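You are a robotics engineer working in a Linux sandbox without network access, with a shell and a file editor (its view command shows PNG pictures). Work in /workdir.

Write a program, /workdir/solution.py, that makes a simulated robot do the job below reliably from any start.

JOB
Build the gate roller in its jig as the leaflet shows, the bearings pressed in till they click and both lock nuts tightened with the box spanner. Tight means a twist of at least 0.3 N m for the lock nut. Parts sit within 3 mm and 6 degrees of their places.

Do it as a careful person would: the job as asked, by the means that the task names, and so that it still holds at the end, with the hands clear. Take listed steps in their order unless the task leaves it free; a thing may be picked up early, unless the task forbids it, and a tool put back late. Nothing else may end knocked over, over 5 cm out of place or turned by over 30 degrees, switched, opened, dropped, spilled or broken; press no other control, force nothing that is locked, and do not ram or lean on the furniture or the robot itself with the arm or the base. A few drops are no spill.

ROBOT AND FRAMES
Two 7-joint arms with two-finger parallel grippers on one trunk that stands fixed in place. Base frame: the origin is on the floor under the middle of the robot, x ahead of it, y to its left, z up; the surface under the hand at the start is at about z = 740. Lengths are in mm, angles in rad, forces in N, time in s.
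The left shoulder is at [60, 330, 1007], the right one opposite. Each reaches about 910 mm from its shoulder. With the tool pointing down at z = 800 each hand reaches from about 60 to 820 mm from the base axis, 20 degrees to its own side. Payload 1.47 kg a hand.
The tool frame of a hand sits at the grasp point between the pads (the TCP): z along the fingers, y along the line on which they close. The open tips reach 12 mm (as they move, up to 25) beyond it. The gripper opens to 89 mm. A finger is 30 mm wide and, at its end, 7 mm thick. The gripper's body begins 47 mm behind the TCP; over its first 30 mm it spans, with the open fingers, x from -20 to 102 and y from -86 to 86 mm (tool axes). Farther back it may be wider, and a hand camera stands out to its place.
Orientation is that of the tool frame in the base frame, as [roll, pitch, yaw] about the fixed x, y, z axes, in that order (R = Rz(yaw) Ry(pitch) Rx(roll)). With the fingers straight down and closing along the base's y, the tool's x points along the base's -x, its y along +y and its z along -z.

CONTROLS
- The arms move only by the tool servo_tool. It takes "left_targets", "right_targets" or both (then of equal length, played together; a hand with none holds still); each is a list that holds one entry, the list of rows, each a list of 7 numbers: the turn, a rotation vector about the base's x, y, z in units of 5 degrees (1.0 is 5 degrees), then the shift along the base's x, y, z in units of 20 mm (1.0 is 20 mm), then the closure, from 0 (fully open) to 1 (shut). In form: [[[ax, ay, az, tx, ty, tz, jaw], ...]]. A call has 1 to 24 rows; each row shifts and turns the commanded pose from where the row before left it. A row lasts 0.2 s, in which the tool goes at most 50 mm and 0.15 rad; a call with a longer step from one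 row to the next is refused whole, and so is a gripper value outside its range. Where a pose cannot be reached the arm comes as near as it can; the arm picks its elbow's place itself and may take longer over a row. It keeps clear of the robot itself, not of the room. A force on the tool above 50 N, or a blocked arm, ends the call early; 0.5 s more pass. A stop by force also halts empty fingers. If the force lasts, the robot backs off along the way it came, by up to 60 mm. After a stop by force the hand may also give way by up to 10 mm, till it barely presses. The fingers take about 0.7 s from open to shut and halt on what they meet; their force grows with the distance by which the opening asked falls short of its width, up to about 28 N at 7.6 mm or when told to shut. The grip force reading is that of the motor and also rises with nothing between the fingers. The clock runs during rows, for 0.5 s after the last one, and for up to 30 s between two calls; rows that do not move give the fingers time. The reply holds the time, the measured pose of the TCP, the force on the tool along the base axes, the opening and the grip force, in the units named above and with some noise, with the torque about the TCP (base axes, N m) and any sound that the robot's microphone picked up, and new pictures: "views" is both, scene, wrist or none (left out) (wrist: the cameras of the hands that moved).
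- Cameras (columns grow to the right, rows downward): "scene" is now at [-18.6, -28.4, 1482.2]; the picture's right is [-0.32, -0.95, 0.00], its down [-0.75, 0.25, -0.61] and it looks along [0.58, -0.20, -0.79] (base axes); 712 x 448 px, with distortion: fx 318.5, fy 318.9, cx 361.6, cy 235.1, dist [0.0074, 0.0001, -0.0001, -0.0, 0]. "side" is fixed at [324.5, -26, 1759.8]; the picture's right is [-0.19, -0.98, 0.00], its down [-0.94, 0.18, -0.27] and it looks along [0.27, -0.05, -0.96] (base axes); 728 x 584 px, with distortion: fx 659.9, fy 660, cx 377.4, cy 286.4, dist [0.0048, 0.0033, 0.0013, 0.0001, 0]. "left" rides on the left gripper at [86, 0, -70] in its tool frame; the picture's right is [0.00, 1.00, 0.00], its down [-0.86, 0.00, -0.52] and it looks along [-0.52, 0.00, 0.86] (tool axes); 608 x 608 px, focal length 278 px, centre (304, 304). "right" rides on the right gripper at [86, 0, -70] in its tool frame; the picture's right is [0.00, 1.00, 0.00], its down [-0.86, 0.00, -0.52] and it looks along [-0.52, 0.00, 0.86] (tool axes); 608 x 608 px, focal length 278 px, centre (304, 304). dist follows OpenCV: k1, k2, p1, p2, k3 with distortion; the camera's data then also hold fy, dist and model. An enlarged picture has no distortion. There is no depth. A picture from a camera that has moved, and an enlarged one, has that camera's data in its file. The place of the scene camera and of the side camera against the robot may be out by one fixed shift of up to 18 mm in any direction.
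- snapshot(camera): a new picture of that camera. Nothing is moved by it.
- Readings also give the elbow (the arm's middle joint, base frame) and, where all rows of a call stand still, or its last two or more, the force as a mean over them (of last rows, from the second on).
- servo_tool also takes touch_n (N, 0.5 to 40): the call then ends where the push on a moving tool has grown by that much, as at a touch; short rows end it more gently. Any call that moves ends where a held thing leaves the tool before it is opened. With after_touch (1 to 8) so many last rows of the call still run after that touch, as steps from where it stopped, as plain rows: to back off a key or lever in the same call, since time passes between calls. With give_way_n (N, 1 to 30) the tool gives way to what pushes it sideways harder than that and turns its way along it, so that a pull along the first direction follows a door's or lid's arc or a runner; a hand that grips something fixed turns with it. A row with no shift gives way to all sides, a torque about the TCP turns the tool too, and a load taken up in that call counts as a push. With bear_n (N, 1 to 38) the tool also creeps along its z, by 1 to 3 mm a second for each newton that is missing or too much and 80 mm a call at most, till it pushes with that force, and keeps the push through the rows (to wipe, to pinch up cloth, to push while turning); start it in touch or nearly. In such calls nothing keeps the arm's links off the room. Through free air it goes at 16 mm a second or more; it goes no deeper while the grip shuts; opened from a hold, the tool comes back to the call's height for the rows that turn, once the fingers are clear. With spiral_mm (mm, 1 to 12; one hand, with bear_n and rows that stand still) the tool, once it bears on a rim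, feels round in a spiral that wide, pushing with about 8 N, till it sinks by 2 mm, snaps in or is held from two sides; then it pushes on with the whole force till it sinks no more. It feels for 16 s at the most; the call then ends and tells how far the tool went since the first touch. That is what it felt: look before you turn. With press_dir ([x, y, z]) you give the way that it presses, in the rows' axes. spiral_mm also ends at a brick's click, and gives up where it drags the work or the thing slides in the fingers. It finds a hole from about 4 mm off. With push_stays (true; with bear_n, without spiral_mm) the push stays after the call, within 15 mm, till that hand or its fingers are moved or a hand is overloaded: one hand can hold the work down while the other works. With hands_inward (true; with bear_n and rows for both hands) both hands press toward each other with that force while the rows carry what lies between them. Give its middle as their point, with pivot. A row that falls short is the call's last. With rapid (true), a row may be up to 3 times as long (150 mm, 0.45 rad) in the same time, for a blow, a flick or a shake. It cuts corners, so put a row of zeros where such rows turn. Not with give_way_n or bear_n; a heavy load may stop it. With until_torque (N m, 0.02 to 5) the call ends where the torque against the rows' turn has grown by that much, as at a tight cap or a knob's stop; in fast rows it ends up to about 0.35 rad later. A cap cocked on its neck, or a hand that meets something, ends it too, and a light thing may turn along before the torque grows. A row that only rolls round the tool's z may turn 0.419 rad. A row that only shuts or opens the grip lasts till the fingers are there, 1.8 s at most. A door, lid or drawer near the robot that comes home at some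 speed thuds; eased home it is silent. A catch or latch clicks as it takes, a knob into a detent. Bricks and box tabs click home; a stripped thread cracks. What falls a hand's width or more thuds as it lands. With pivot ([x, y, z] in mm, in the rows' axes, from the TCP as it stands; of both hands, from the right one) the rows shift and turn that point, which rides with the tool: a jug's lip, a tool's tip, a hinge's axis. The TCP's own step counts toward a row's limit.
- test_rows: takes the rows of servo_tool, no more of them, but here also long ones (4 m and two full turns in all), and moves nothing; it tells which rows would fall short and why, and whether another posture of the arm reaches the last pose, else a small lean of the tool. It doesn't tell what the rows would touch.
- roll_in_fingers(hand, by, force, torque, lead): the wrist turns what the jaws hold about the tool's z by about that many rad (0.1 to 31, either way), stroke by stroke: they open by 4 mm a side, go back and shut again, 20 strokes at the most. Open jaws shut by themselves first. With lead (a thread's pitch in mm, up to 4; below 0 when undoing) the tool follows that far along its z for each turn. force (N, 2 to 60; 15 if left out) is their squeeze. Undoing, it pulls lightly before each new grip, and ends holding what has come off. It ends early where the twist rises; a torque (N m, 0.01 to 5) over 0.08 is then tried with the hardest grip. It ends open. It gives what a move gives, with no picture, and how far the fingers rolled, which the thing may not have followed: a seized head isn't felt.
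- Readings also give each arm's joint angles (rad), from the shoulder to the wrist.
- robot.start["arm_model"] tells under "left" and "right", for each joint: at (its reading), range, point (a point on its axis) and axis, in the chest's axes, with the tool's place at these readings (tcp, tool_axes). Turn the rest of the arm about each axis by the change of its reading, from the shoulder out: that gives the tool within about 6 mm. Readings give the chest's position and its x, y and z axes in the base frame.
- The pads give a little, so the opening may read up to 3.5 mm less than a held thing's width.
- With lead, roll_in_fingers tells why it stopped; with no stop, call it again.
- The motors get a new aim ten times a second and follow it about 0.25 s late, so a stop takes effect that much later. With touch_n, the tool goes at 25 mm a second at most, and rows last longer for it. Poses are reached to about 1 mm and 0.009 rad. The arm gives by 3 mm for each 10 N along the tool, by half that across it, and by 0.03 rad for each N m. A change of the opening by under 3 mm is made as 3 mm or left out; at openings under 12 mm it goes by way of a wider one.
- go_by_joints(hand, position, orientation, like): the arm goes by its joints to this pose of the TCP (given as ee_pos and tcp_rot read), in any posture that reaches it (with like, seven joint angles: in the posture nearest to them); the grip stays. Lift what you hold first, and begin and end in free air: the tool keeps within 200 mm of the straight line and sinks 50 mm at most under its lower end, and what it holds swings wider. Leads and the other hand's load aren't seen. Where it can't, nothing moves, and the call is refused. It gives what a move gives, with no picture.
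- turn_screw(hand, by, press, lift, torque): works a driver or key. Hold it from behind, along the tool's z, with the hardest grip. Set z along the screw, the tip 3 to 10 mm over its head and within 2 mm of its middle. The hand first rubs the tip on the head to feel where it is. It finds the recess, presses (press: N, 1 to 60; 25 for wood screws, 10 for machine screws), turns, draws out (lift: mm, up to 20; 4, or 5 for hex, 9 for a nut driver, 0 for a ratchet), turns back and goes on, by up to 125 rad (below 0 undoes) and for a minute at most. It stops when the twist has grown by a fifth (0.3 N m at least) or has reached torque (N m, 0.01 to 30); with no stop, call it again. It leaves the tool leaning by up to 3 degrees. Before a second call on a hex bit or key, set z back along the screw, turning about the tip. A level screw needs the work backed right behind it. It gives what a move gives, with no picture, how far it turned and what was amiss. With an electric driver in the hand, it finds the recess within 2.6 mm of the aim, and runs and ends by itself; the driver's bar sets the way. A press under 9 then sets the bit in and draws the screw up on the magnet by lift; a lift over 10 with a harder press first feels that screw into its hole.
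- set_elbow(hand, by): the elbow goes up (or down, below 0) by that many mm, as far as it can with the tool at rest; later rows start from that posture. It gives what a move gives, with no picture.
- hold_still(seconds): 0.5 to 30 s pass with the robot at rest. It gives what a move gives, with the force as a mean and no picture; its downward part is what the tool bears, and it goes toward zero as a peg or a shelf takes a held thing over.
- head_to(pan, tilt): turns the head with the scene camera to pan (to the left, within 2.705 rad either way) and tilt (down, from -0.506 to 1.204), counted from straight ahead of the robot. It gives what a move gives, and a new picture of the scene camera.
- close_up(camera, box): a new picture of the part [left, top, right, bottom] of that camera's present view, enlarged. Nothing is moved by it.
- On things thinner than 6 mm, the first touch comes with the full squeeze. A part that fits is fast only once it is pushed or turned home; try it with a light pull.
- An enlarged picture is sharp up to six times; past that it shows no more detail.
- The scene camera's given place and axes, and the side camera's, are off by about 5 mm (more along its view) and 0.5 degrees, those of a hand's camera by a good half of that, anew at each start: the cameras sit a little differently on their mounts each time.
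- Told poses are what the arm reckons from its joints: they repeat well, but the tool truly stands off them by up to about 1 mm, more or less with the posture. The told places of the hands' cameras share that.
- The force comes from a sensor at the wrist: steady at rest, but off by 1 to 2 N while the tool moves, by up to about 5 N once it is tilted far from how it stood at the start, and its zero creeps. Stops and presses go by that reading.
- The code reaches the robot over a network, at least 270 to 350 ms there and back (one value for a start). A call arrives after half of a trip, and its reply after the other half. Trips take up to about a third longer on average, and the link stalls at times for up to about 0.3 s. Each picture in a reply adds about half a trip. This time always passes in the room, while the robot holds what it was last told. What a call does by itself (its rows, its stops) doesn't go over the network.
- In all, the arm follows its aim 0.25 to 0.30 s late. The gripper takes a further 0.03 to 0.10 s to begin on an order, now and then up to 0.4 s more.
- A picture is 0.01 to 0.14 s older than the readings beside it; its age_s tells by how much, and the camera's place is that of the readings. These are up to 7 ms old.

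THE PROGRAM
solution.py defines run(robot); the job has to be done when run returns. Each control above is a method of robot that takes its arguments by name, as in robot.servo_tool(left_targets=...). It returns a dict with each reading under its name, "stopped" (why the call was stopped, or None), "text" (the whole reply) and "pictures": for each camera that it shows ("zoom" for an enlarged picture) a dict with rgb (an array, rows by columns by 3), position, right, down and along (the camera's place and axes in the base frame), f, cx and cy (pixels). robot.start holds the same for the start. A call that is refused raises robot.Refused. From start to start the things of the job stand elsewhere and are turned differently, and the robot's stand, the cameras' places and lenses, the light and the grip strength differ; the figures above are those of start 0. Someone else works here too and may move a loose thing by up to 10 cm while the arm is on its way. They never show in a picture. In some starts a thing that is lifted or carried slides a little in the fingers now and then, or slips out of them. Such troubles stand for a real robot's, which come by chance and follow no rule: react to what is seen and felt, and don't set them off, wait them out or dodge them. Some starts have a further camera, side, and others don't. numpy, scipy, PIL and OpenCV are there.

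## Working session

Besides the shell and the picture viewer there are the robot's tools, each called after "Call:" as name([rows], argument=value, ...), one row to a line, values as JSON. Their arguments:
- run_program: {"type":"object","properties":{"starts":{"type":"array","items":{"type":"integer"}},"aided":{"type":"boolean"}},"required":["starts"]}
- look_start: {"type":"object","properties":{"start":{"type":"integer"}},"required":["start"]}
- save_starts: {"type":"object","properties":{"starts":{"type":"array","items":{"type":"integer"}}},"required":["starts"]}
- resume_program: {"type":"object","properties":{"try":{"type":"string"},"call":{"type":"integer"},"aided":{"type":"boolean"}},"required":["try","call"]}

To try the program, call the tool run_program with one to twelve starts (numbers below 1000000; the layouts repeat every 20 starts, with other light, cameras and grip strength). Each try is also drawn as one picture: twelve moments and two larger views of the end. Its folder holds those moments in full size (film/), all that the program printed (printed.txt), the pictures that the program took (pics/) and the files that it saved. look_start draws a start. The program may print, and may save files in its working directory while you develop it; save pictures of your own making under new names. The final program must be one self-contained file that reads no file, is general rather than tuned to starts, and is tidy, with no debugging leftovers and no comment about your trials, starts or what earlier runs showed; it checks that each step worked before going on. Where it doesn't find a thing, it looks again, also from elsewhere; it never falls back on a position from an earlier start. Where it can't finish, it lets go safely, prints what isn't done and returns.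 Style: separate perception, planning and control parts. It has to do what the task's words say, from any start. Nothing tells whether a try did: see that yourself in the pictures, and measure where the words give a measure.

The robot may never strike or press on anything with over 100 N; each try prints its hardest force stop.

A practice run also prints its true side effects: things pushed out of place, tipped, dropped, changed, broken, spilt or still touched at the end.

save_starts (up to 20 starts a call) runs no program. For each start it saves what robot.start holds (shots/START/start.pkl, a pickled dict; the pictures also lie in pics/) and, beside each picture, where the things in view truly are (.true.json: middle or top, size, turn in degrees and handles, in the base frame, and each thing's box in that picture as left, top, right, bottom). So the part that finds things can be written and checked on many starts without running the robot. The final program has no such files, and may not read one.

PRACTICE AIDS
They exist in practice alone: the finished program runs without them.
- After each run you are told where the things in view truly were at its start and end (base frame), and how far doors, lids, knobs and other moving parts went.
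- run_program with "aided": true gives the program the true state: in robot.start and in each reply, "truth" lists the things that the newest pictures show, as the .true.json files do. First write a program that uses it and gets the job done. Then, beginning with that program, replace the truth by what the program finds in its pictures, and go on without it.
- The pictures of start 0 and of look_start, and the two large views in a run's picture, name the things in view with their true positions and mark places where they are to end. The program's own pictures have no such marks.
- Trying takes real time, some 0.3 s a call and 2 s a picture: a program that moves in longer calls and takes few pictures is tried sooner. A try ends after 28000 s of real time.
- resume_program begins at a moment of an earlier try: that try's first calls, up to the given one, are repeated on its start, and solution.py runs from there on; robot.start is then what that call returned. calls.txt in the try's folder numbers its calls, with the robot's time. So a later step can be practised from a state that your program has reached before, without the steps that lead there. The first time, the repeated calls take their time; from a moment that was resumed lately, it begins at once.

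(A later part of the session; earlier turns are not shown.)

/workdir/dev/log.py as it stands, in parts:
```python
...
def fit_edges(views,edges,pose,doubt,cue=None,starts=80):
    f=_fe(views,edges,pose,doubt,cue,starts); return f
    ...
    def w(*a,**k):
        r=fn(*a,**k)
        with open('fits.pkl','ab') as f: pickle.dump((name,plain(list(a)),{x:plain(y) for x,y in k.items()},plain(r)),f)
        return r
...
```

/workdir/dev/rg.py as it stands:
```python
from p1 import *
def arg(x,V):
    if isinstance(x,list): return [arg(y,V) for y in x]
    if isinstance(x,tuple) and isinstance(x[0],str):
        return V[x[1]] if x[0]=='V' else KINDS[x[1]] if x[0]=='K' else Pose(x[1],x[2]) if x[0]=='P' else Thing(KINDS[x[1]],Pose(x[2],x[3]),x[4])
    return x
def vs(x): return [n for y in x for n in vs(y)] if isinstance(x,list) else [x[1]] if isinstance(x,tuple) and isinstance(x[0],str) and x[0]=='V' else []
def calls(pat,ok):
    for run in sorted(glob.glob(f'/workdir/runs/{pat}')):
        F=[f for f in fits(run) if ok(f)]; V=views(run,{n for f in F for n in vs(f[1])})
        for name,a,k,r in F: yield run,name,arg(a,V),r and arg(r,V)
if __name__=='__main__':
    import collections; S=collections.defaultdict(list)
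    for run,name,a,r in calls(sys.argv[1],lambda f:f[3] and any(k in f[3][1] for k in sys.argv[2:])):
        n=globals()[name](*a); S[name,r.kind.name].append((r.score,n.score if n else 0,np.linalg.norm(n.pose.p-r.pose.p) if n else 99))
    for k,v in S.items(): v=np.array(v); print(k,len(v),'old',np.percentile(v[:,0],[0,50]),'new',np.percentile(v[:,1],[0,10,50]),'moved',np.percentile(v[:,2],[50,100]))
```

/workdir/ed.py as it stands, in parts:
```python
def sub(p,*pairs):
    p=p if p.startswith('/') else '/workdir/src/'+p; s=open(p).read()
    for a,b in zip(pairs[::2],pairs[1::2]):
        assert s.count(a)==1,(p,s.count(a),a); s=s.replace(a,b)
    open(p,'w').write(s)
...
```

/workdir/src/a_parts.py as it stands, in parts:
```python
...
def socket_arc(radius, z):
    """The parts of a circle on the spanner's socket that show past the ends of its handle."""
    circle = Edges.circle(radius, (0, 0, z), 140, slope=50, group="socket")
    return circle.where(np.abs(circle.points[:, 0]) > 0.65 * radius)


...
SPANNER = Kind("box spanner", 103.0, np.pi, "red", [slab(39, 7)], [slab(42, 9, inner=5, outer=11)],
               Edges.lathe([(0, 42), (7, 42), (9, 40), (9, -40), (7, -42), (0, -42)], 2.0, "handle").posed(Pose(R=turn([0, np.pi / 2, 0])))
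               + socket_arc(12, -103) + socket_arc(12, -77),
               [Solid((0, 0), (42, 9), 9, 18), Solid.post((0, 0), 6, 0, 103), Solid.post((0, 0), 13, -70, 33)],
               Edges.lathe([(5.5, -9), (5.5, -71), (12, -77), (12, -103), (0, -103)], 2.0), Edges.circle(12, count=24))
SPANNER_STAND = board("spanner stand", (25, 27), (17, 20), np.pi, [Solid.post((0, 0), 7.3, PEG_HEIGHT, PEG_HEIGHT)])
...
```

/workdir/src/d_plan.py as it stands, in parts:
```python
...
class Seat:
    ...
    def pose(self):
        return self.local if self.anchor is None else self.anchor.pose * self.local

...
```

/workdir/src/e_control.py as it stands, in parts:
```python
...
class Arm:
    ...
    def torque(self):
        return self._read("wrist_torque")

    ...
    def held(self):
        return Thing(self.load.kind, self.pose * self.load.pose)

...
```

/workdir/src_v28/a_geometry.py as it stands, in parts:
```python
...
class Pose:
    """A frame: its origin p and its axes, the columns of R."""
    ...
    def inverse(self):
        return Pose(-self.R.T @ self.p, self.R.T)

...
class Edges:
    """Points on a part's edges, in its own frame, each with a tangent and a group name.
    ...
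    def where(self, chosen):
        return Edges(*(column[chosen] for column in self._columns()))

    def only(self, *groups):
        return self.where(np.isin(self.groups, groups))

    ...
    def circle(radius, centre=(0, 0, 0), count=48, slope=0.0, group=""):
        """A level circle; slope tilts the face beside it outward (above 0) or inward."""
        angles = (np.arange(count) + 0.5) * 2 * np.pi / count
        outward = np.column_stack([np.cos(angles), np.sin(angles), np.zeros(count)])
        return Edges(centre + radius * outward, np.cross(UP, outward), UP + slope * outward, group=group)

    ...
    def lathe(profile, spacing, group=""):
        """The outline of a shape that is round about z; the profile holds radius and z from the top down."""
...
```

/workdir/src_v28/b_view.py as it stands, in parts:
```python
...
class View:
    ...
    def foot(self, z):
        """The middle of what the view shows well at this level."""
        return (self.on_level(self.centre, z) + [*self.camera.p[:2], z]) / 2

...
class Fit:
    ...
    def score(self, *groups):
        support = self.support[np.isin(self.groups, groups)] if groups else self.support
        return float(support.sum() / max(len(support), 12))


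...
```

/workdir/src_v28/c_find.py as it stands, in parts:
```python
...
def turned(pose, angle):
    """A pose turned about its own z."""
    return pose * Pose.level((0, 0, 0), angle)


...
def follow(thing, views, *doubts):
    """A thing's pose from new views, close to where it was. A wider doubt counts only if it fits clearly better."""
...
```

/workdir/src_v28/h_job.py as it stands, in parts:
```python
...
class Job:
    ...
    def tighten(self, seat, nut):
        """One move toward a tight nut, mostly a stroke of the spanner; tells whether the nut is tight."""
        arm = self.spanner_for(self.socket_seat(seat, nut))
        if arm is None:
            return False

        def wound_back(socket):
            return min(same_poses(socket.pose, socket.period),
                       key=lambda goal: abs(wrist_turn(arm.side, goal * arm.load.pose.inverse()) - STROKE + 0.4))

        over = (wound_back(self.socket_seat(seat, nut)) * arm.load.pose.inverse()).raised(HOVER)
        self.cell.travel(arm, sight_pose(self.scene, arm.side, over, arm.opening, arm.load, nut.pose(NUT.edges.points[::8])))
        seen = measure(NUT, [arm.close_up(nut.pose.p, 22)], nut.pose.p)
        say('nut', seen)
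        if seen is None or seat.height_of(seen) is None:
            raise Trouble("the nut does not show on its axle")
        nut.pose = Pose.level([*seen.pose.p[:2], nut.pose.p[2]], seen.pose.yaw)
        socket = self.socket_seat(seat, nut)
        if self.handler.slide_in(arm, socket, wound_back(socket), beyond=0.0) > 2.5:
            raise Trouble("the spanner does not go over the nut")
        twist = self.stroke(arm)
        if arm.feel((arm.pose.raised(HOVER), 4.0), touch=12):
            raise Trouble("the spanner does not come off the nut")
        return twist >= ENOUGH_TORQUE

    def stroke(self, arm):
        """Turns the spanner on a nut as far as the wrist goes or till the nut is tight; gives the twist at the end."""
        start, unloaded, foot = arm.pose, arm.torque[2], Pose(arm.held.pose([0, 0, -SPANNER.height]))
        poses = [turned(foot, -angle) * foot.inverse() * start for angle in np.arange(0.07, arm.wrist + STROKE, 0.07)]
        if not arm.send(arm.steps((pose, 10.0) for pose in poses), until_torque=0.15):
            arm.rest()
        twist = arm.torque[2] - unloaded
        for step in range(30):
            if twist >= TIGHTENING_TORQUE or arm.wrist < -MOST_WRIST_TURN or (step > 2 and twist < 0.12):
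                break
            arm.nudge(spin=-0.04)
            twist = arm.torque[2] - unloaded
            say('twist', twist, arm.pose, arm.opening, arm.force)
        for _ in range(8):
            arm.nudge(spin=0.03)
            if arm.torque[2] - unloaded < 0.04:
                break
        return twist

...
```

View /workdir/v/m.png

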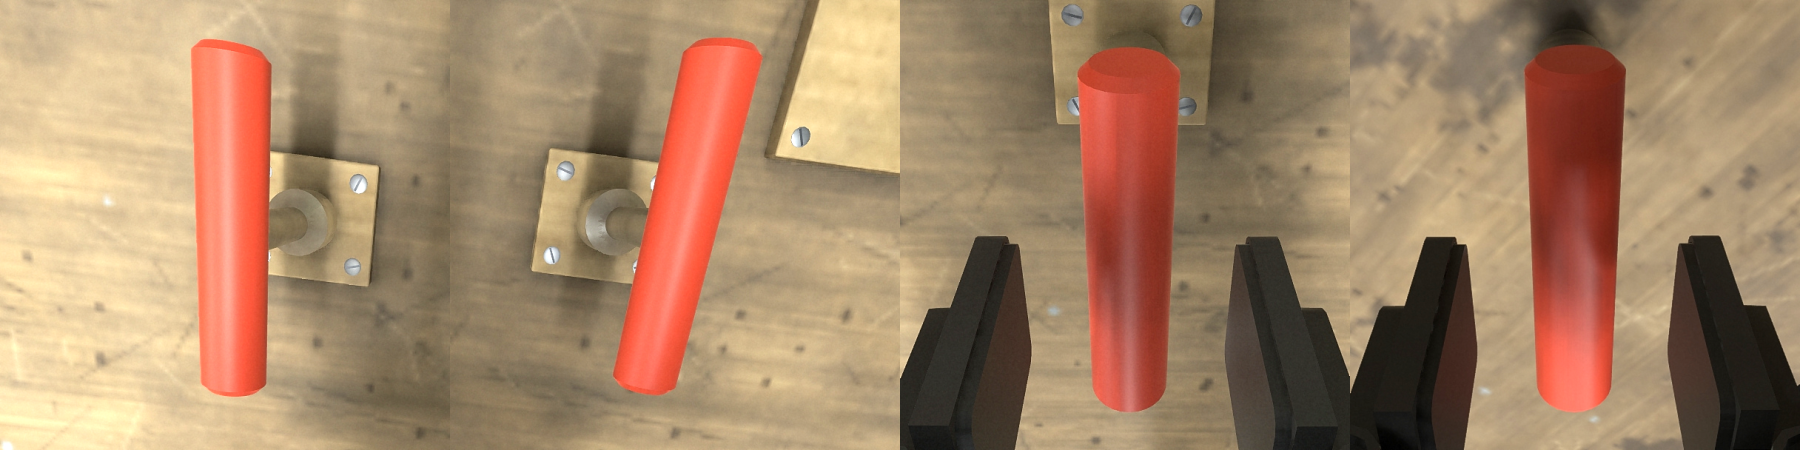

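```bash
cd /workdir/dev && cat > b8.py <<'EOF'
from rg import *
C=[(run,a,r) for run,name,a,r in calls('030_*',lambda f:f[3] and 'spanner' in f[3][1] and f[0]=='follow')]
first={}
for i,(run,a,r) in enumerate(C): first.setdefault(run,i)
H=SPANNER.edges.only('handle')
def arc(radius,z,k,n=140):
    c=Edges.circle(radius,(0,0,z),n,slope=50,group="socket"); return c.where(np.abs(c.points[:,0])>k*radius)
want={('240',124),('240',131),('236',113),('237',112),('229',116),('239',111),('236',107)}
for R,zs,zl,k,sides in [(12,-77,-103,.65,0),(12,-79,-103,.65,0),(12,-80,-103,.65,0),(12,-79.5,-103,.65,0),(12,-79.5,-103,.3,0),(12,-79.5,-103,.3,1),(11.8,-80,-103.5,.3,1),(11.8,-79.5,-103,.3,1),(12.2,-79.5,-103,.3,1)]:
    SPANNER.edges=H+arc(R,zs,k)+arc(R,zl,k)
    if sides: SPANNER.edges+=Edges.lathe([(R,zs),(R,zl)],1.5,'socket')
    out=[]; w=[]
    for run,a,r in C:
        n=follow(*a); f=fit_edges(a[1],SPANNER.edges,n.pose,(0,)*6); T=a[1][0].tool.R.T; F=[0,0,-103]
        out.append([n.score,f.score('socket'),*(T@(n.pose(F)-r.pose(F)))[:2],*(T@(n.pose(F)-a[0].pose(F)))[:2]])
        if (run[-3:],a[1][0].n) in want: w.append((n.pose(F)-r.pose(F))[:2].round(1).tolist())
    out=np.array(out); fi=list(first.values()); print((R,zs,zl,k,sides),out[:,:4].mean(0),'sd',out[:,2:4].std(0),'first',out[fi,4:].mean(0),out[fi,4:].std(0)); print('   ',w)
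EOF
OMP_NUM_THREADS=1 python3 b8.py
```

```text
(12, -77, -103, 0.65, 0) [ 0.65  0.63  0.06 -0.  ] sd [0.23 0.03] first [0.96 0.23] [0.49 0.45]
    [[-0.6, 1.3], [-0.0, 0.0], [0.0, -0.0], [-0.0, -0.0], [-0.0, -0.0], [-0.0, 0.0], [-0.0, 0.0]]
(12, -79, -103, 0.65, 0) [ 0.68  0.71 -0.98  0.06] sd [0.52 0.16] first [-0.04  0.39] [0.43 0.45]
    [[1.5, -2.8], [0.7, -0.8], [0.7, -1.2], [0.5, -0.9], [0.6, -0.9], [0.8, -0.9], [0.8, -0.9]]
(12, -80, -103, 0.65, 0) [ 0.64  0.69 -1.29  0.06] sd [0.7  0.13] first [-0.23  0.36] [0.58 0.44]
    [[0.3, -0.4], [0.8, -0.9], [1.1, -2.1], [0.6, -1.0], [0.6, -0.9], [0.8, -1.0], [0.8, -0.9]]
(12, -79.5, -103, 0.65, 0) [ 0.65  0.72 -1.03  0.04] sd [0.59 0.15] first [-0.14  0.35] [0.46 0.41]
    [[0.2, -0.4], [0.7, -0.8], [0.5, -0.9], [0.5, -1.0], [0.6, -0.9], [0.7, -0.9], [0.8, -0.9]]
(12, -79.5, -103, 0.3, 0) [ 0.63  0.72 -0.87  0.06] sd [0.51 0.11] first [0.12 0.35] [0.73 0.45]
    [[0.3, -0.4], [0.7, -0.8], [0.5, -0.9], [0.5, -1.0], [0.6, -0.9], [0.7, -0.9], [0.8, -0.9]]
(12, -79.5, -103, 0.3, 1) [ 0.6   0.64 -0.9   0.11] sd [0.49 0.12] first [-0.02  0.39] [0.44 0.45]
    [[0.9, -1.2], [0.7, -0.8], [0.6, -0.9], [0.5, -0.9], [0.6, -0.9], [0.7, -0.9], [0.8, -0.8]]
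(11.8, -80, -103.5, 0.3, 1) [ 0.56  0.53 -0.77  0.18] sd [0.61 0.18] first [0.25 0.51] [0.98 0.44]
    [[0.3, 0.2], [0.9, -0.7], [0.8, -0.8], [0.7, -0.7], [0.8, -0.8], [0.8, -0.7], [0.8, -0.8]]
(11.8, -79.5, -103, 0.3, 1) [ 0.57  0.54 -0.57  0.18] sd [0.52 0.16] first [0.41 0.49] [0.74 0.44]
    [[0.5, -0.1], [0.7, -0.5], [0.6, -0.6], [0.5, -0.5], [0.6, -0.6], [0.7, -0.5], [0.6, -0.6]]
(12.2, -79.5, -103, 0.3, 1) [ 0.62  0.69 -1.2   0.05] sd [0.55 0.1 ] first [-0.18  0.33] [0.72 0.46]
    [[0.8, -1.6], [0.8, -1.0], [0.6, -1.2], [0.7, -1.2], [0.8, -1.2], [0.8, -1.2], [0.9, -1.1]]
```

```bash
cd /workdir && cat > /tmp/e.py <<'EOF'
import sys; sys.path.insert(0,'/workdir')
from ed import *
sub('a_parts.py','socket_arc(12, -77)','socket_arc(12, -79)','(5.5, -71), (12, -77)','(5.5, -73), (12, -79)')
sub('h_job.py','twist = self.stroke(arm)','twist = self.stroke(arm, nut)','def stroke(self, arm):','def stroke(self, arm, nut):',
 '''        start, unloaded, foot = arm.pose, arm.torque[2], Pose(arm.held.pose([0, 0, -SPANNER.height]))
        poses = [turned(foot, -angle) * foot.inverse() * start for''','''        start, unloaded = nut.pose.inverse() * arm.pose, arm.torque[2]
        poses = [turned(nut.pose, -angle) * start for''')
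EOF
python3 /tmp/e.py; ./build.sh dev/log.py; rm -rf src_v31; cp -r src src_v31
```

```text
2254 solution.py
```

Call:
run_program(starts=[231,241,242,243,244,246,247,248,249,251,252,253])

```text
start 231: the program ran to its end; ended at 1680 s after 664 calls; force stops 0; side effects: none; picture: runs/031_start231/film.png
truly, at the start (base frame, mm): axle plate middle [610.0, 267.0, 778.0], turned 24.0 degrees; stem block middle [389.0, 50.0, 754.0], turned -96.0 degrees; cover plate middle [761.0, 237.0, 766.0], turned -95.0 degrees; grooved wheel middle [750.0, -109.0, 749.0], turned 44.0 degrees; brass spacer middle [512.0, 30.0, 744.0], turned -136.0 degrees; brass spacer middle [829.0, -361.0, 744.0], turned -169.0 degrees; grooved wheel middle [517.0, -158.0, 749.0], turned 83.0 degrees; brass spacer middle [736.0, 99.0, 744.0], turned -136.0 degrees; brass spacer middle [680.0, -397.0, 744.0], turned -58.0 degrees; ball bearing middle [622.0, -328.0, 744.0], turned -81.0 degrees; lock nut middle [762.0, -216.0, 756.0], turned -94.0 degrees; ball bearing middle [702.0, -319.0, 744.0], turned -125.0 degrees; lock nut middle [770.0, -250.0, 764.0], turned -90.0 degrees; box spanner middle [600.0, 390.0, 808.0], turned 0.0 degrees
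truly, at the end (base frame, mm): axle plate middle [629.0, -1.0, 787.0], turned -90.0 degrees; stem block middle [611.0, -1.0, 785.0], turned -90.0 degrees; cover plate middle [629.0, -1.0, 801.0], turned -90.0 degrees; grooved wheel middle [643.0, 45.0, 780.0], turned 59.0 degrees; brass spacer middle [643.0, -46.0, 793.0], turned -137.0 degrees; brass spacer middle [643.0, -46.0, 775.0], turned -138.0 degrees; grooved wheel middle [643.0, -46.0, 780.0], turned 38.0 degrees; brass spacer middle [644.0, 44.0, 775.0], turned -150.0 degrees; brass spacer middle [643.0, 45.0, 793.0], turned -36.0 degrees; ball bearing middle [643.0, 45.0, 784.0], turned -50.0 degrees; lock nut middle [644.0, 44.0, 808.0], turned -76.0 degrees; ball bearing middle [643.0, -46.0, 784.0], turned -95.0 degrees; lock nut middle [643.0, -46.0, 807.0], turned -113.0 degrees; box spanner middle [600.0, 390.0, 808.0], turned 0.0 degrees
The gate roller is built and both lock nuts are tight.

start 241: the program ran to its end; ended at 1582 s after 619 calls; force stops 0; side effects: none; picture: runs/031_start241/film.png
truly, at the start (base frame, mm): axle plate middle [662.0, 48.0, 770.0], turned -97.0 degrees; stem block middle [483.0, 407.0, 754.0], turned 21.0 degrees; cover plate middle [706.0, 337.0, 766.0], turned -90.0 degrees; grooved wheel middle [789.0, -211.0, 749.0], turned 112.0 degrees; brass spacer middle [486.0, 210.0, 744.0], turned -4.0 degrees; brass spacer middle [540.0, -86.0, 744.0], turned 148.0 degrees; grooved wheel middle [760.0, 108.0, 749.0], turned 152.0 degrees; brass spacer middle [367.0, 88.0, 744.0], turned -174.0 degrees; brass spacer middle [613.0, -232.0, 744.0], turned -51.0 degrees; ball bearing middle [425.0, -81.0, 744.0], turned 14.0 degrees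; lock nut middle [732.0, -117.0, 756.0], turned -95.0 degrees; ball bearing middle [536.0, -257.0, 744.0], turned 142.0 degrees; lock nut middle [720.0, -150.0, 764.0], turned -90.0 degrees
truly, at the end (base frame, mm): axle plate middle [580.0, 100.0, 787.0], turned -91.0 degrees; stem block middle [561.0, 100.0, 785.0], turned -91.0 degrees; cover plate middle [581.0, 100.0, 801.0], turned -91.0 degrees; grooved wheel middle [593.0, 54.0, 780.0], turned 157.0 degrees; brass spacer middle [594.0, 55.0, 793.0], turned -16.0 degrees; brass spacer middle [595.0, 144.0, 793.0], turned 179.0 degrees; grooved wheel middle [594.0, 144.0, 780.0], turned 121.0 degrees; brass spacer middle [594.0, 145.0, 775.0], turned -144.0 degrees; brass spacer middle [593.0, 55.0, 775.0], turned -37.0 degrees; ball bearing middle [593.0, 54.0, 784.0], turned 15.0 degrees; lock nut middle [594.0, 54.0, 807.0], turned -124.0 degrees; ball bearing middle [594.0, 144.0, 784.0], turned 177.0 degrees; lock nut middle [594.0, 144.0, 808.0], turned -48.0 degrees; box spanner middle [550.0, 490.0, 808.0], turned 0.0 degrees
The gate roller is built and both lock nuts are tight.

start 242: the program ran to its end; ended at 1521 s after 621 calls; force stops 0; side effects: none; picture: runs/031_start242/film.png
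truly, at the start (base frame, mm): axle plate middle [618.0, 390.0, 785.0], turned -90.0 degrees; stem block middle [444.0, 347.0, 754.0], turned -44.0 degrees; cover plate middle [709.0, 388.0, 766.0], turned -90.0 degrees; grooved wheel middle [458.0, 254.0, 749.0], turned 114.0 degrees; brass spacer middle [582.0, -44.0, 744.0], turned 44.0 degrees; brass spacer middle [614.0, -100.0, 744.0], turned 128.0 degrees; grooved wheel middle [499.0, -230.0, 749.0], turned 155.0 degrees; brass spacer middle [478.0, 46.0, 744.0], turned -62.0 degrees; brass spacer middle [651.0, -30.0, 744.0], turned -116.0 degrees; ball bearing middle [365.0, 142.0, 744.0], turned 137.0 degrees; lock nut middle [720.0, -50.0, 764.0], turned -90.0 degrees; ball bearing middle [632.0, -194.0, 744.0], turned 147.0 degrees; lock nut middle [728.0, -84.0, 756.0], turned -87.0 degrees; box spanner middle [550.0, 540.0, 808.0], turned 0.0 degrees
truly, at the end (base frame, mm): axle plate middle [580.0, 150.0, 787.0], turned -91.0 degrees; stem block middle [562.0, 151.0, 785.0], turned -90.0 degrees; cover plate middle [580.0, 150.0, 801.0], turned -90.0 degrees; grooved wheel middle [594.0, 105.0, 780.0], turned 143.0 degrees; brass spacer middle [595.0, 195.0, 793.0], turned 53.0 degrees; brass spacer middle [594.0, 105.0, 775.0], turned 142.0 degrees; grooved wheel middle [594.0, 195.0, 780.0], turned 155.0 degrees; brass spacer middle [595.0, 195.0, 775.0], turned -46.0 degrees; brass spacer middle [594.0, 105.0, 793.0], turned -102.0 degrees; ball bearing middle [594.0, 195.0, 784.0], turned 149.0 degrees; lock nut middle [594.0, 105.0, 807.0], turned -107.0 degrees; ball bearing middle [594.0, 105.0, 784.0], turned 180.0 degrees; lock nut middle [594.0, 195.0, 808.0], turned -109.0 degrees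; box spanner middle [549.0, 540.0, 808.0], turned 0.0 degrees
The gate roller is built and both lock nuts are tight.

start 243: the program ran to its end; ended at 1983 s after 776 calls; force stops 0; side effects: none; picture: runs/031_start243/film.png
truly, at the start (base frame, mm): axle plate middle [545.0, -21.0, 766.0], turned 89.0 degrees; stem block middle [557.0, 193.0, 754.0], turned -164.0 degrees; cover plate middle [743.0, 242.0, 766.0], turned -92.0 degrees; grooved wheel middle [790.0, 1.0, 749.0], turned -65.0 degrees; brass spacer middle [633.0, -317.0, 744.0], turned -155.0 degrees; brass spacer middle [456.0, -58.0, 744.0], turned -86.0 degrees; grooved wheel middle [875.0, -276.0, 749.0], turned -173.0 degrees; brass spacer middle [489.0, -87.0, 744.0], turned -145.0 degrees; brass spacer middle [704.0, -250.0, 744.0], turned -10.0 degrees; ball bearing middle [582.0, -485.0, 744.0], turned 50.0 degrees; lock nut middle [770.0, -200.0, 764.0], turned -92.0 degrees; ball bearing middle [458.0, -333.0, 744.0], turned -104.0 degrees; lock nut middle [774.0, -234.0, 760.0], turned -88.0 degrees
truly, at the end (base frame, mm): axle plate middle [630.0, 0.0, 787.0], turned -91.0 degrees; stem block middle [612.0, -1.0, 785.0], turned -90.0 degrees; cover plate middle [630.0, -1.0, 801.0], turned -90.0 degrees; grooved wheel middle [644.0, 45.0, 780.0], turned -81.0 degrees; brass spacer middle [644.0, -46.0, 793.0], turned -127.0 degrees; brass spacer middle [644.0, 44.0, 775.0], turned -84.0 degrees; grooved wheel middle [643.0, -45.0, 780.0], turned -143.0 degrees; brass spacer middle [644.0, 45.0, 793.0], turned -145.0 degrees; brass spacer middle [643.0, -46.0, 775.0], turned 19.0 degrees; ball bearing middle [644.0, 45.0, 784.0], turned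 100.0 degrees; lock nut middle [644.0, 44.0, 808.0], turned -78.0 degrees; ball bearing middle [643.0, -45.0, 784.0], turned -75.0 degrees; lock nut middle [644.0, -46.0, 807.0], turned -115.0 degrees; box spanner middle [600.0, 390.0, 808.0], turned 0.0 degrees
Setback: the right arm was stopped: stopped in row 10 (right hand): the held thing left the tool; the commanded pose is now the measured one
Setback: the lock nut is no longer where it was
Setback: the spanner does not go over the nut
The gate roller is built and both lock nuts are tight.

start 244: the program ran to its end; ended at 1546 s after 627 calls; force stops 0; side effects: none; picture: runs/031_start244/film.png
truly, at the start (base frame, mm): axle plate middle [746.0, -23.0, 771.0], turned 58.0 degrees; stem block middle [445.0, 73.0, 754.0], turned -49.0 degrees; cover plate middle [711.0, 240.0, 766.0], turned -90.0 degrees; grooved wheel middle [703.0, 8.0, 749.0], turned 16.0 degrees; brass spacer middle [665.0, -151.0, 744.0], turned 36.0 degrees; brass spacer middle [422.0, -139.0, 744.0], turned -2.0 degrees; grooved wheel middle [441.0, -55.0, 749.0], turned -90.0 degrees; brass spacer middle [733.0, -333.0, 744.0], turned 171.0 degrees; brass spacer middle [525.0, -274.0, 744.0], turned 72.0 degrees; ball bearing middle [619.0, -301.0, 744.0], turned -15.0 degrees; lock nut middle [718.0, -217.0, 756.0], turned -87.0 degrees; ball bearing middle [763.0, -133.0, 744.0], turned -135.0 degrees; lock nut middle [720.0, -250.0, 764.0], turned -90.0 degrees; box spanner middle [550.0, 390.0, 808.0], turned 0.0 degrees
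truly, at the end (base frame, mm): axle plate middle [580.0, 0.0, 787.0], turned -91.0 degrees; stem block middle [562.0, -1.0, 785.0], turned -90.0 degrees; cover plate middle [580.0, -1.0, 801.0], turned -90.0 degrees; grooved wheel middle [594.0, -45.0, 780.0], turned 15.0 degrees; brass spacer middle [594.0, 44.0, 793.0], turned 51.0 degrees; brass spacer middle [593.0, -46.0, 793.0], turned -2.0 degrees; grooved wheel middle [594.0, 44.0, 780.0], turned -90.0 degrees; brass spacer middle [594.0, 44.0, 775.0], turned -160.0 degrees; brass spacer middle [594.0, -46.0, 775.0], turned 96.0 degrees; ball bearing middle [594.0, -45.0, 784.0], turned 11.0 degrees; lock nut middle [594.0, 44.0, 808.0], turned -137.0 degrees; ball bearing middle [594.0, 44.0, 784.0], turned -166.0 degrees; lock nut middle [594.0, -46.0, 807.0], turned -121.0 degrees; box spanner middle [550.0, 390.0, 808.0], turned 0.0 degrees
Setback: the right arm was stopped: stopped in row 8 (right hand): the held thing left the tool; the commanded pose is now the measured one
The gate roller is built and both lock nuts are tight.

start 246: the program ran to its end; ended at 1450 s after 603 calls; force stops 0; side effects: none; picture: runs/031_start246/film.png
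truly, at the start (base frame, mm): axle plate middle [476.0, 119.0, 768.0], turned -115.0 degrees; stem block middle [384.0, 286.0, 754.0], turned 140.0 degrees; cover plate middle [677.0, 341.0, 766.0], turned -85.0 degrees; grooved wheel middle [438.0, -36.0, 749.0], turned -33.0 degrees; brass spacer middle [600.0, -198.0, 744.0], turned -11.0 degrees; brass spacer middle [792.0, 115.0, 744.0], turned -106.0 degrees; grooved wheel middle [709.0, 100.0, 749.0], turned -14.0 degrees; brass spacer middle [610.0, -256.0, 744.0], turned -32.0 degrees; brass spacer middle [693.0, -278.0, 744.0], turned 15.0 degrees; ball bearing middle [797.0, 38.0, 744.0], turned 152.0 degrees; lock nut middle [720.0, -100.0, 764.0], turned -90.0 degrees; ball bearing middle [650.0, -54.0, 744.0], turned 120.0 degrees; lock nut middle [720.0, -150.0, 764.0], turned -90.0 degrees; box spanner middle [550.0, 490.0, 808.0], turned 0.0 degrees
truly, at the end (base frame, mm): axle plate middle [580.0, 100.0, 787.0], turned -91.0 degrees; stem block middle [562.0, 100.0, 785.0], turned -90.0 degrees; cover plate middle [580.0, 100.0, 801.0], turned -90.0 degrees; grooved wheel middle [594.0, 55.0, 780.0], turned -33.0 degrees; brass spacer middle [593.0, 55.0, 775.0], turned 7.0 degrees; brass spacer middle [594.0, 145.0, 775.0], turned -107.0 degrees; grooved wheel middle [594.0, 144.0, 780.0], turned -44.0 degrees; brass spacer middle [594.0, 144.0, 793.0], turned 10.0 degrees; brass spacer middle [593.0, 55.0, 793.0], turned 52.0 degrees; ball bearing middle [594.0, 144.0, 784.0], turned 134.0 degrees; lock nut middle [594.0, 54.0, 807.0], turned -113.0 degrees; ball bearing middle [594.0, 55.0, 784.0], turned 116.0 degrees; lock nut middle [594.0, 144.0, 808.0], turned -62.0 degrees;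 box spanner middle [550.0, 491.0, 808.0], turned 0.0 degrees
Setback: the brass spacer is no longer where it was
The gate roller is built and both lock nuts are tight.

start 247: the program ran to its end; ended at 1388 s after 578 calls; force stops 0; side effects: none; picture: runs/031_start247/film.png
truly, at the start (base frame, mm): axle plate middle [545.0, 248.0, 776.0], turned -19.0 degrees; stem block middle [466.0, 56.0, 754.0], turned 91.0 degrees; cover plate middle [700.0, 188.0, 766.0], turned -93.0 degrees; grooved wheel middle [397.0, -32.0, 749.0], turned -107.0 degrees; brass spacer middle [537.0, -206.0, 744.0], turned -156.0 degrees; brass spacer middle [741.0, -120.0, 744.0], turned 158.0 degrees; grooved wheel middle [686.0, -50.0, 749.0], turned -106.0 degrees; brass spacer middle [419.0, -352.0, 744.0], turned -103.0 degrees; brass spacer middle [471.0, -328.0, 744.0], turned -140.0 degrees; ball bearing middle [563.0, -479.0, 744.0], turned 88.0 degrees; lock nut middle [720.0, -250.0, 764.0], turned -90.0 degrees; ball bearing middle [775.0, -425.0, 744.0], turned -133.0 degrees; lock nut middle [720.0, -300.0, 764.0], turned -90.0 degrees; box spanner middle [550.0, 340.0, 808.0], turned 0.0 degrees
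truly, at the end (base frame, mm): axle plate middle [580.0, -50.0, 787.0], turned -91.0 degrees; stem block middle [562.0, -49.0, 785.0], turned -91.0 degrees; cover plate middle [580.0, -50.0, 801.0], turned -90.0 degrees; grooved wheel middle [595.0, -5.0, 780.0], turned -123.0 degrees; brass spacer middle [593.0, -95.0, 775.0], turned -142.0 degrees; brass spacer middle [595.0, -5.0, 775.0], turned 172.0 degrees; grooved wheel middle [593.0, -95.0, 780.0], turned -92.0 degrees; brass spacer middle [595.0, -5.0, 793.0], turned -78.0 degrees; brass spacer middle [593.0, -95.0, 793.0], turned -107.0 degrees; ball bearing middle [595.0, -5.0, 784.0], turned 132.0 degrees; lock nut middle [594.0, -5.0, 808.0], turned -62.0 degrees; ball bearing middle [593.0, -95.0, 784.0], turned -105.0 degrees; lock nut middle [594.0, -95.0, 807.0], turned -114.0 degrees; box spanner middle [551.0, 341.0, 808.0], turned 0.0 degrees
Setback: the brass spacer is no longer where it was
The gate roller is built and both lock nuts are tight.

start 248: the program ran to its end; ended at 1659 s after 669 calls; force stops 0; side effects: none; picture: runs/031_start248/film.png
truly, at the start (base frame, mm): axle plate middle [500.0, 243.0, 766.0], turned -2.0 degrees; stem block middle [522.0, 73.0, 754.0], turned 20.0 degrees; cover plate middle [761.0, 240.0, 766.0], turned -90.0 degrees; grooved wheel middle [779.0, 97.0, 749.0], turned -67.0 degrees; brass spacer middle [532.0, -199.0, 744.0], turned 129.0 degrees; brass spacer middle [660.0, -271.0, 744.0], turned 28.0 degrees; grooved wheel middle [691.0, -179.0, 749.0], turned 13.0 degrees; brass spacer middle [430.0, -233.0, 744.0], turned 74.0 degrees; brass spacer middle [738.0, -340.0, 744.0], turned 24.0 degrees; ball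 bearing middle [450.0, -81.0, 744.0], turned 74.0 degrees; lock nut middle [770.0, -200.0, 764.0], turned -90.0 degrees; ball bearing middle [773.0, -86.0, 744.0], turned 61.0 degrees; lock nut middle [770.0, -250.0, 764.0], turned -90.0 degrees; box spanner middle [600.0, 390.0, 808.0], turned 0.0 degrees
truly, at the end (base frame, mm): axle plate middle [630.0, 0.0, 787.0], turned -91.0 degrees; stem block middle [612.0, 0.0, 785.0], turned -90.0 degrees; cover plate middle [630.0, 0.0, 801.0], turned -90.0 degrees; grooved wheel middle [644.0, 45.0, 780.0], turned -67.0 degrees; brass spacer middle [643.0, -45.0, 775.0], turned 141.0 degrees; brass spacer middle [643.0, -45.0, 793.0], turned 52.0 degrees; grooved wheel middle [643.0, -45.0, 780.0], turned 42.0 degrees; brass spacer middle [644.0, 45.0, 793.0], turned 97.0 degrees; brass spacer middle [644.0, 45.0, 775.0], turned 53.0 degrees; ball bearing middle [643.0, -45.0, 784.0], turned 75.0 degrees; lock nut middle [644.0, 45.0, 808.0], turned -76.0 degrees; ball bearing middle [644.0, 45.0, 784.0], turned 76.0 degrees; lock nut middle [644.0, -45.0, 807.0], turned -113.0 degrees; box spanner middle [601.0, 389.0, 808.0], turned 0.0 degrees
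The gate roller is built and both lock nuts are tight.

start 249: the program ran to its end; ended at 1536 s after 582 calls; force stops 0; side effects: none; picture: runs/031_start249/film.png
truly, at the start (base frame, mm): axle plate middle [703.0, 27.0, 766.0], turned 109.0 degrees; stem block middle [438.0, 180.0, 754.0], turned 114.0 degrees; cover plate middle [685.0, 242.0, 766.0], turned -93.0 degrees; grooved wheel middle [749.0, 57.0, 749.0], turned 175.0 degrees; brass spacer middle [562.0, 140.0, 744.0], turned -171.0 degrees; brass spacer middle [741.0, -135.0, 744.0], turned -113.0 degrees; grooved wheel middle [598.0, -297.0, 749.0], turned -146.0 degrees; brass spacer middle [439.0, -13.0, 744.0], turned -170.0 degrees; brass spacer middle [466.0, 42.0, 744.0], turned 141.0 degrees; ball bearing middle [695.0, -325.0, 744.0], turned 162.0 degrees; lock nut middle [720.0, -200.0, 764.0], turned -90.0 degrees; ball bearing middle [401.0, -243.0, 744.0], turned -156.0 degrees; lock nut middle [720.0, -250.0, 764.0], turned -90.0 degrees; box spanner middle [550.0, 390.0, 808.0], turned 0.0 degrees
truly, at the end (base frame, mm): axle plate middle [580.0, 0.0, 787.0], turned -91.0 degrees; stem block middle [562.0, 0.0, 785.0], turned -90.0 degrees; cover plate middle [580.0, -1.0, 801.0], turned -90.0 degrees; grooved wheel middle [594.0, 44.0, 780.0], turned 174.0 degrees; brass spacer middle [594.0, -46.0, 793.0], turned -97.0 degrees; brass spacer middle [594.0, 44.0, 775.0], turned -114.0 degrees; grooved wheel middle [594.0, -45.0, 780.0], turned -86.0 degrees; brass spacer middle [595.0, 44.0, 793.0], turned 176.0 degrees; brass spacer middle [594.0, -46.0, 775.0], turned 141.0 degrees; ball bearing middle [594.0, -45.0, 784.0], turned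 -169.0 degrees; lock nut middle [594.0, 44.0, 808.0], turned -78.0 degrees; ball bearing middle [594.0, 44.0, 784.0], turned -139.0 degrees; lock nut middle [594.0, -46.0, 807.0], turned -123.0 degrees; box spanner middle [550.0, 390.0, 808.0], turned 0.0 degrees
The gate roller is built and both lock nuts are tight.

start 251: the program ran to its end; ended at 1691 s after 649 calls; force stops 0; side effects: none; picture: runs/031_start251/film.png
truly, at the start (base frame, mm): axle plate middle [610.0, 267.0, 778.0], turned 24.0 degrees; stem block middle [389.0, 50.0, 754.0], turned -96.0 degrees; cover plate middle [761.0, 237.0, 766.0], turned -95.0 degrees; grooved wheel middle [750.0, -109.0, 749.0], turned 44.0 degrees; brass spacer middle [512.0, 30.0, 744.0], turned -136.0 degrees; brass spacer middle [829.0, -361.0, 744.0], turned -169.0 degrees; grooved wheel middle [517.0, -158.0, 749.0], turned 83.0 degrees; brass spacer middle [736.0, 99.0, 744.0], turned -136.0 degrees; brass spacer middle [680.0, -397.0, 744.0], turned -58.0 degrees; ball bearing middle [622.0, -328.0, 744.0], turned -81.0 degrees; lock nut middle [762.0, -216.0, 756.0], turned -94.0 degrees; ball bearing middle [702.0, -319.0, 744.0], turned -125.0 degrees; lock nut middle [770.0, -250.0, 764.0], turned -90.0 degrees
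truly, at the end (base frame, mm): axle plate middle [630.0, 0.0, 787.0], turned -91.0 degrees; stem block middle [612.0, -1.0, 785.0], turned -90.0 degrees; cover plate middle [630.0, -1.0, 801.0], turned -90.0 degrees; grooved wheel middle [643.0, -46.0, 780.0], turned 74.0 degrees; brass spacer middle [645.0, 44.0, 793.0], turned -138.0 degrees; brass spacer middle [643.0, -46.0, 775.0], turned -131.0 degrees; grooved wheel middle [645.0, 44.0, 780.0], turned 98.0 degrees; brass spacer middle [644.0, -46.0, 793.0], turned -150.0 degrees; brass spacer middle [645.0, 44.0, 775.0], turned -29.0 degrees; ball bearing middle [645.0, 44.0, 784.0], turned -52.0 degrees; lock nut middle [644.0, 44.0, 808.0], turned -77.0 degrees; ball bearing middle [643.0, -46.0, 784.0], turned -97.0 degrees; lock nut middle [644.0, -46.0, 807.0], turned -109.0 degrees; box spanner middle [601.0, 389.0, 808.0], turned 0.0 degrees
The gate roller is built and both lock nuts are tight.

start 252: the program ran to its end; ended at 1590 s after 627 calls; force stops 0; side effects: none; picture: runs/031_start252/film.png
truly, at the start (base frame, mm): axle plate middle [500.0, 99.0, 766.0], turned -111.0 degrees; stem block middle [756.0, 64.0, 754.0], turned -170.0 degrees; cover plate middle [761.0, 290.0, 766.0], turned -90.0 degrees; grooved wheel middle [514.0, -303.0, 749.0], turned -68.0 degrees; brass spacer middle [452.0, -61.0, 744.0], turned -59.0 degrees; brass spacer middle [528.0, -81.0, 744.0], turned 117.0 degrees; grooved wheel middle [457.0, -165.0, 749.0], turned 29.0 degrees; brass spacer middle [560.0, 19.0, 744.0], turned -83.0 degrees; brass spacer middle [544.0, -186.0, 744.0], turned 60.0 degrees; ball bearing middle [611.0, -363.0, 744.0], turned 53.0 degrees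; lock nut middle [772.0, -165.0, 760.0], turned -90.0 degrees; ball bearing middle [775.0, -39.0, 744.0], turned -120.0 degrees; lock nut middle [770.0, -200.0, 764.0], turned -90.0 degrees
truly, at the end (base frame, mm): axle plate middle [630.0, 50.0, 787.0], turned -91.0 degrees; stem block middle [612.0, 51.0, 785.0], turned -91.0 degrees; cover plate middle [630.0, 50.0, 801.0], turned -90.0 degrees; grooved wheel middle [644.0, 5.0, 780.0], turned -24.0 degrees; brass spacer middle [643.0, 5.0, 775.0], turned -60.0 degrees; brass spacer middle [643.0, 5.0, 793.0], turned 117.0 degrees; grooved wheel middle [645.0, 95.0, 780.0], turned 29.0 degrees; brass spacer middle [644.0, 95.0, 793.0], turned -114.0 degrees; brass spacer middle [644.0, 95.0, 775.0], turned 92.0 degrees; ball bearing middle [645.0, 95.0, 784.0], turned 82.0 degrees; lock nut middle [644.0, 5.0, 807.0], turned -5.0 degrees; ball bearing middle [644.0, 5.0, 784.0], turned -78.0 degrees; lock nut middle [644.0, 95.0, 808.0], turned -48.0 degrees; box spanner middle [601.0, 440.0, 808.0], turned 0.0 degrees
The gate roller is built and both lock nuts are tight.

start 253: the program ran to its end; ended at 1728 s after 717 calls; force stops 0; side effects: none; picture: runs/031_start253/film.png
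truly, at the start (base frame, mm): axle plate middle [487.0, 227.0, 766.0], turned -94.0 degrees; stem block middle [850.0, 106.0, 754.0], turned -13.0 degrees; cover plate middle [761.0, 190.0, 766.0], turned -90.0 degrees; grooved wheel middle [759.0, -33.0, 749.0], turned -30.0 degrees; brass spacer middle [792.0, -112.0, 744.0], turned 154.0 degrees; brass spacer middle [649.0, -307.0, 744.0], turned 51.0 degrees; grooved wheel middle [718.0, -506.0, 749.0], turned 39.0 degrees; brass spacer middle [602.0, -289.0, 744.0], turned 103.0 degrees; brass spacer middle [478.0, 8.0, 744.0], turned -120.0 degrees; ball bearing middle [710.0, -188.0, 744.0], turned 121.0 degrees; lock nut middle [770.0, -250.0, 764.0], turned -90.0 degrees; ball bearing middle [380.0, -140.0, 744.0], turned 72.0 degrees; lock nut middle [769.0, -286.0, 760.0], turned -89.0 degrees; box spanner middle [600.0, 340.0, 808.0], turned 0.0 degrees
truly, at the end (base frame, mm): axle plate middle [630.0, -50.0, 787.0], turned -91.0 degrees; stem block middle [612.0, -49.0, 785.0], turned -90.0 degrees; cover plate middle [630.0, -50.0, 801.0], turned -90.0 degrees; grooved wheel middle [644.0, -95.0, 780.0], turned -15.0 degrees; brass spacer middle [644.0, -5.0, 775.0], turned 170.0 degrees; brass spacer middle [643.0, -95.0, 793.0], turned 65.0 degrees; grooved wheel middle [644.0, -5.0, 780.0], turned 83.0 degrees; brass spacer middle [644.0, -5.0, 793.0], turned 133.0 degrees; brass spacer middle [643.0, -95.0, 775.0], turned -148.0 degrees; ball bearing middle [644.0, -5.0, 784.0], turned 135.0 degrees; lock nut middle [644.0, -95.0, 807.0], turned 161.0 degrees; ball bearing middle [644.0, -95.0, 784.0], turned 60.0 degrees; lock nut middle [644.0, -5.0, 808.0], turned -78.0 degrees; box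 spanner middle [601.0, 339.0, 808.0], turned 0.0 degrees
The gate roller is built and both lock nuts are tight.
```

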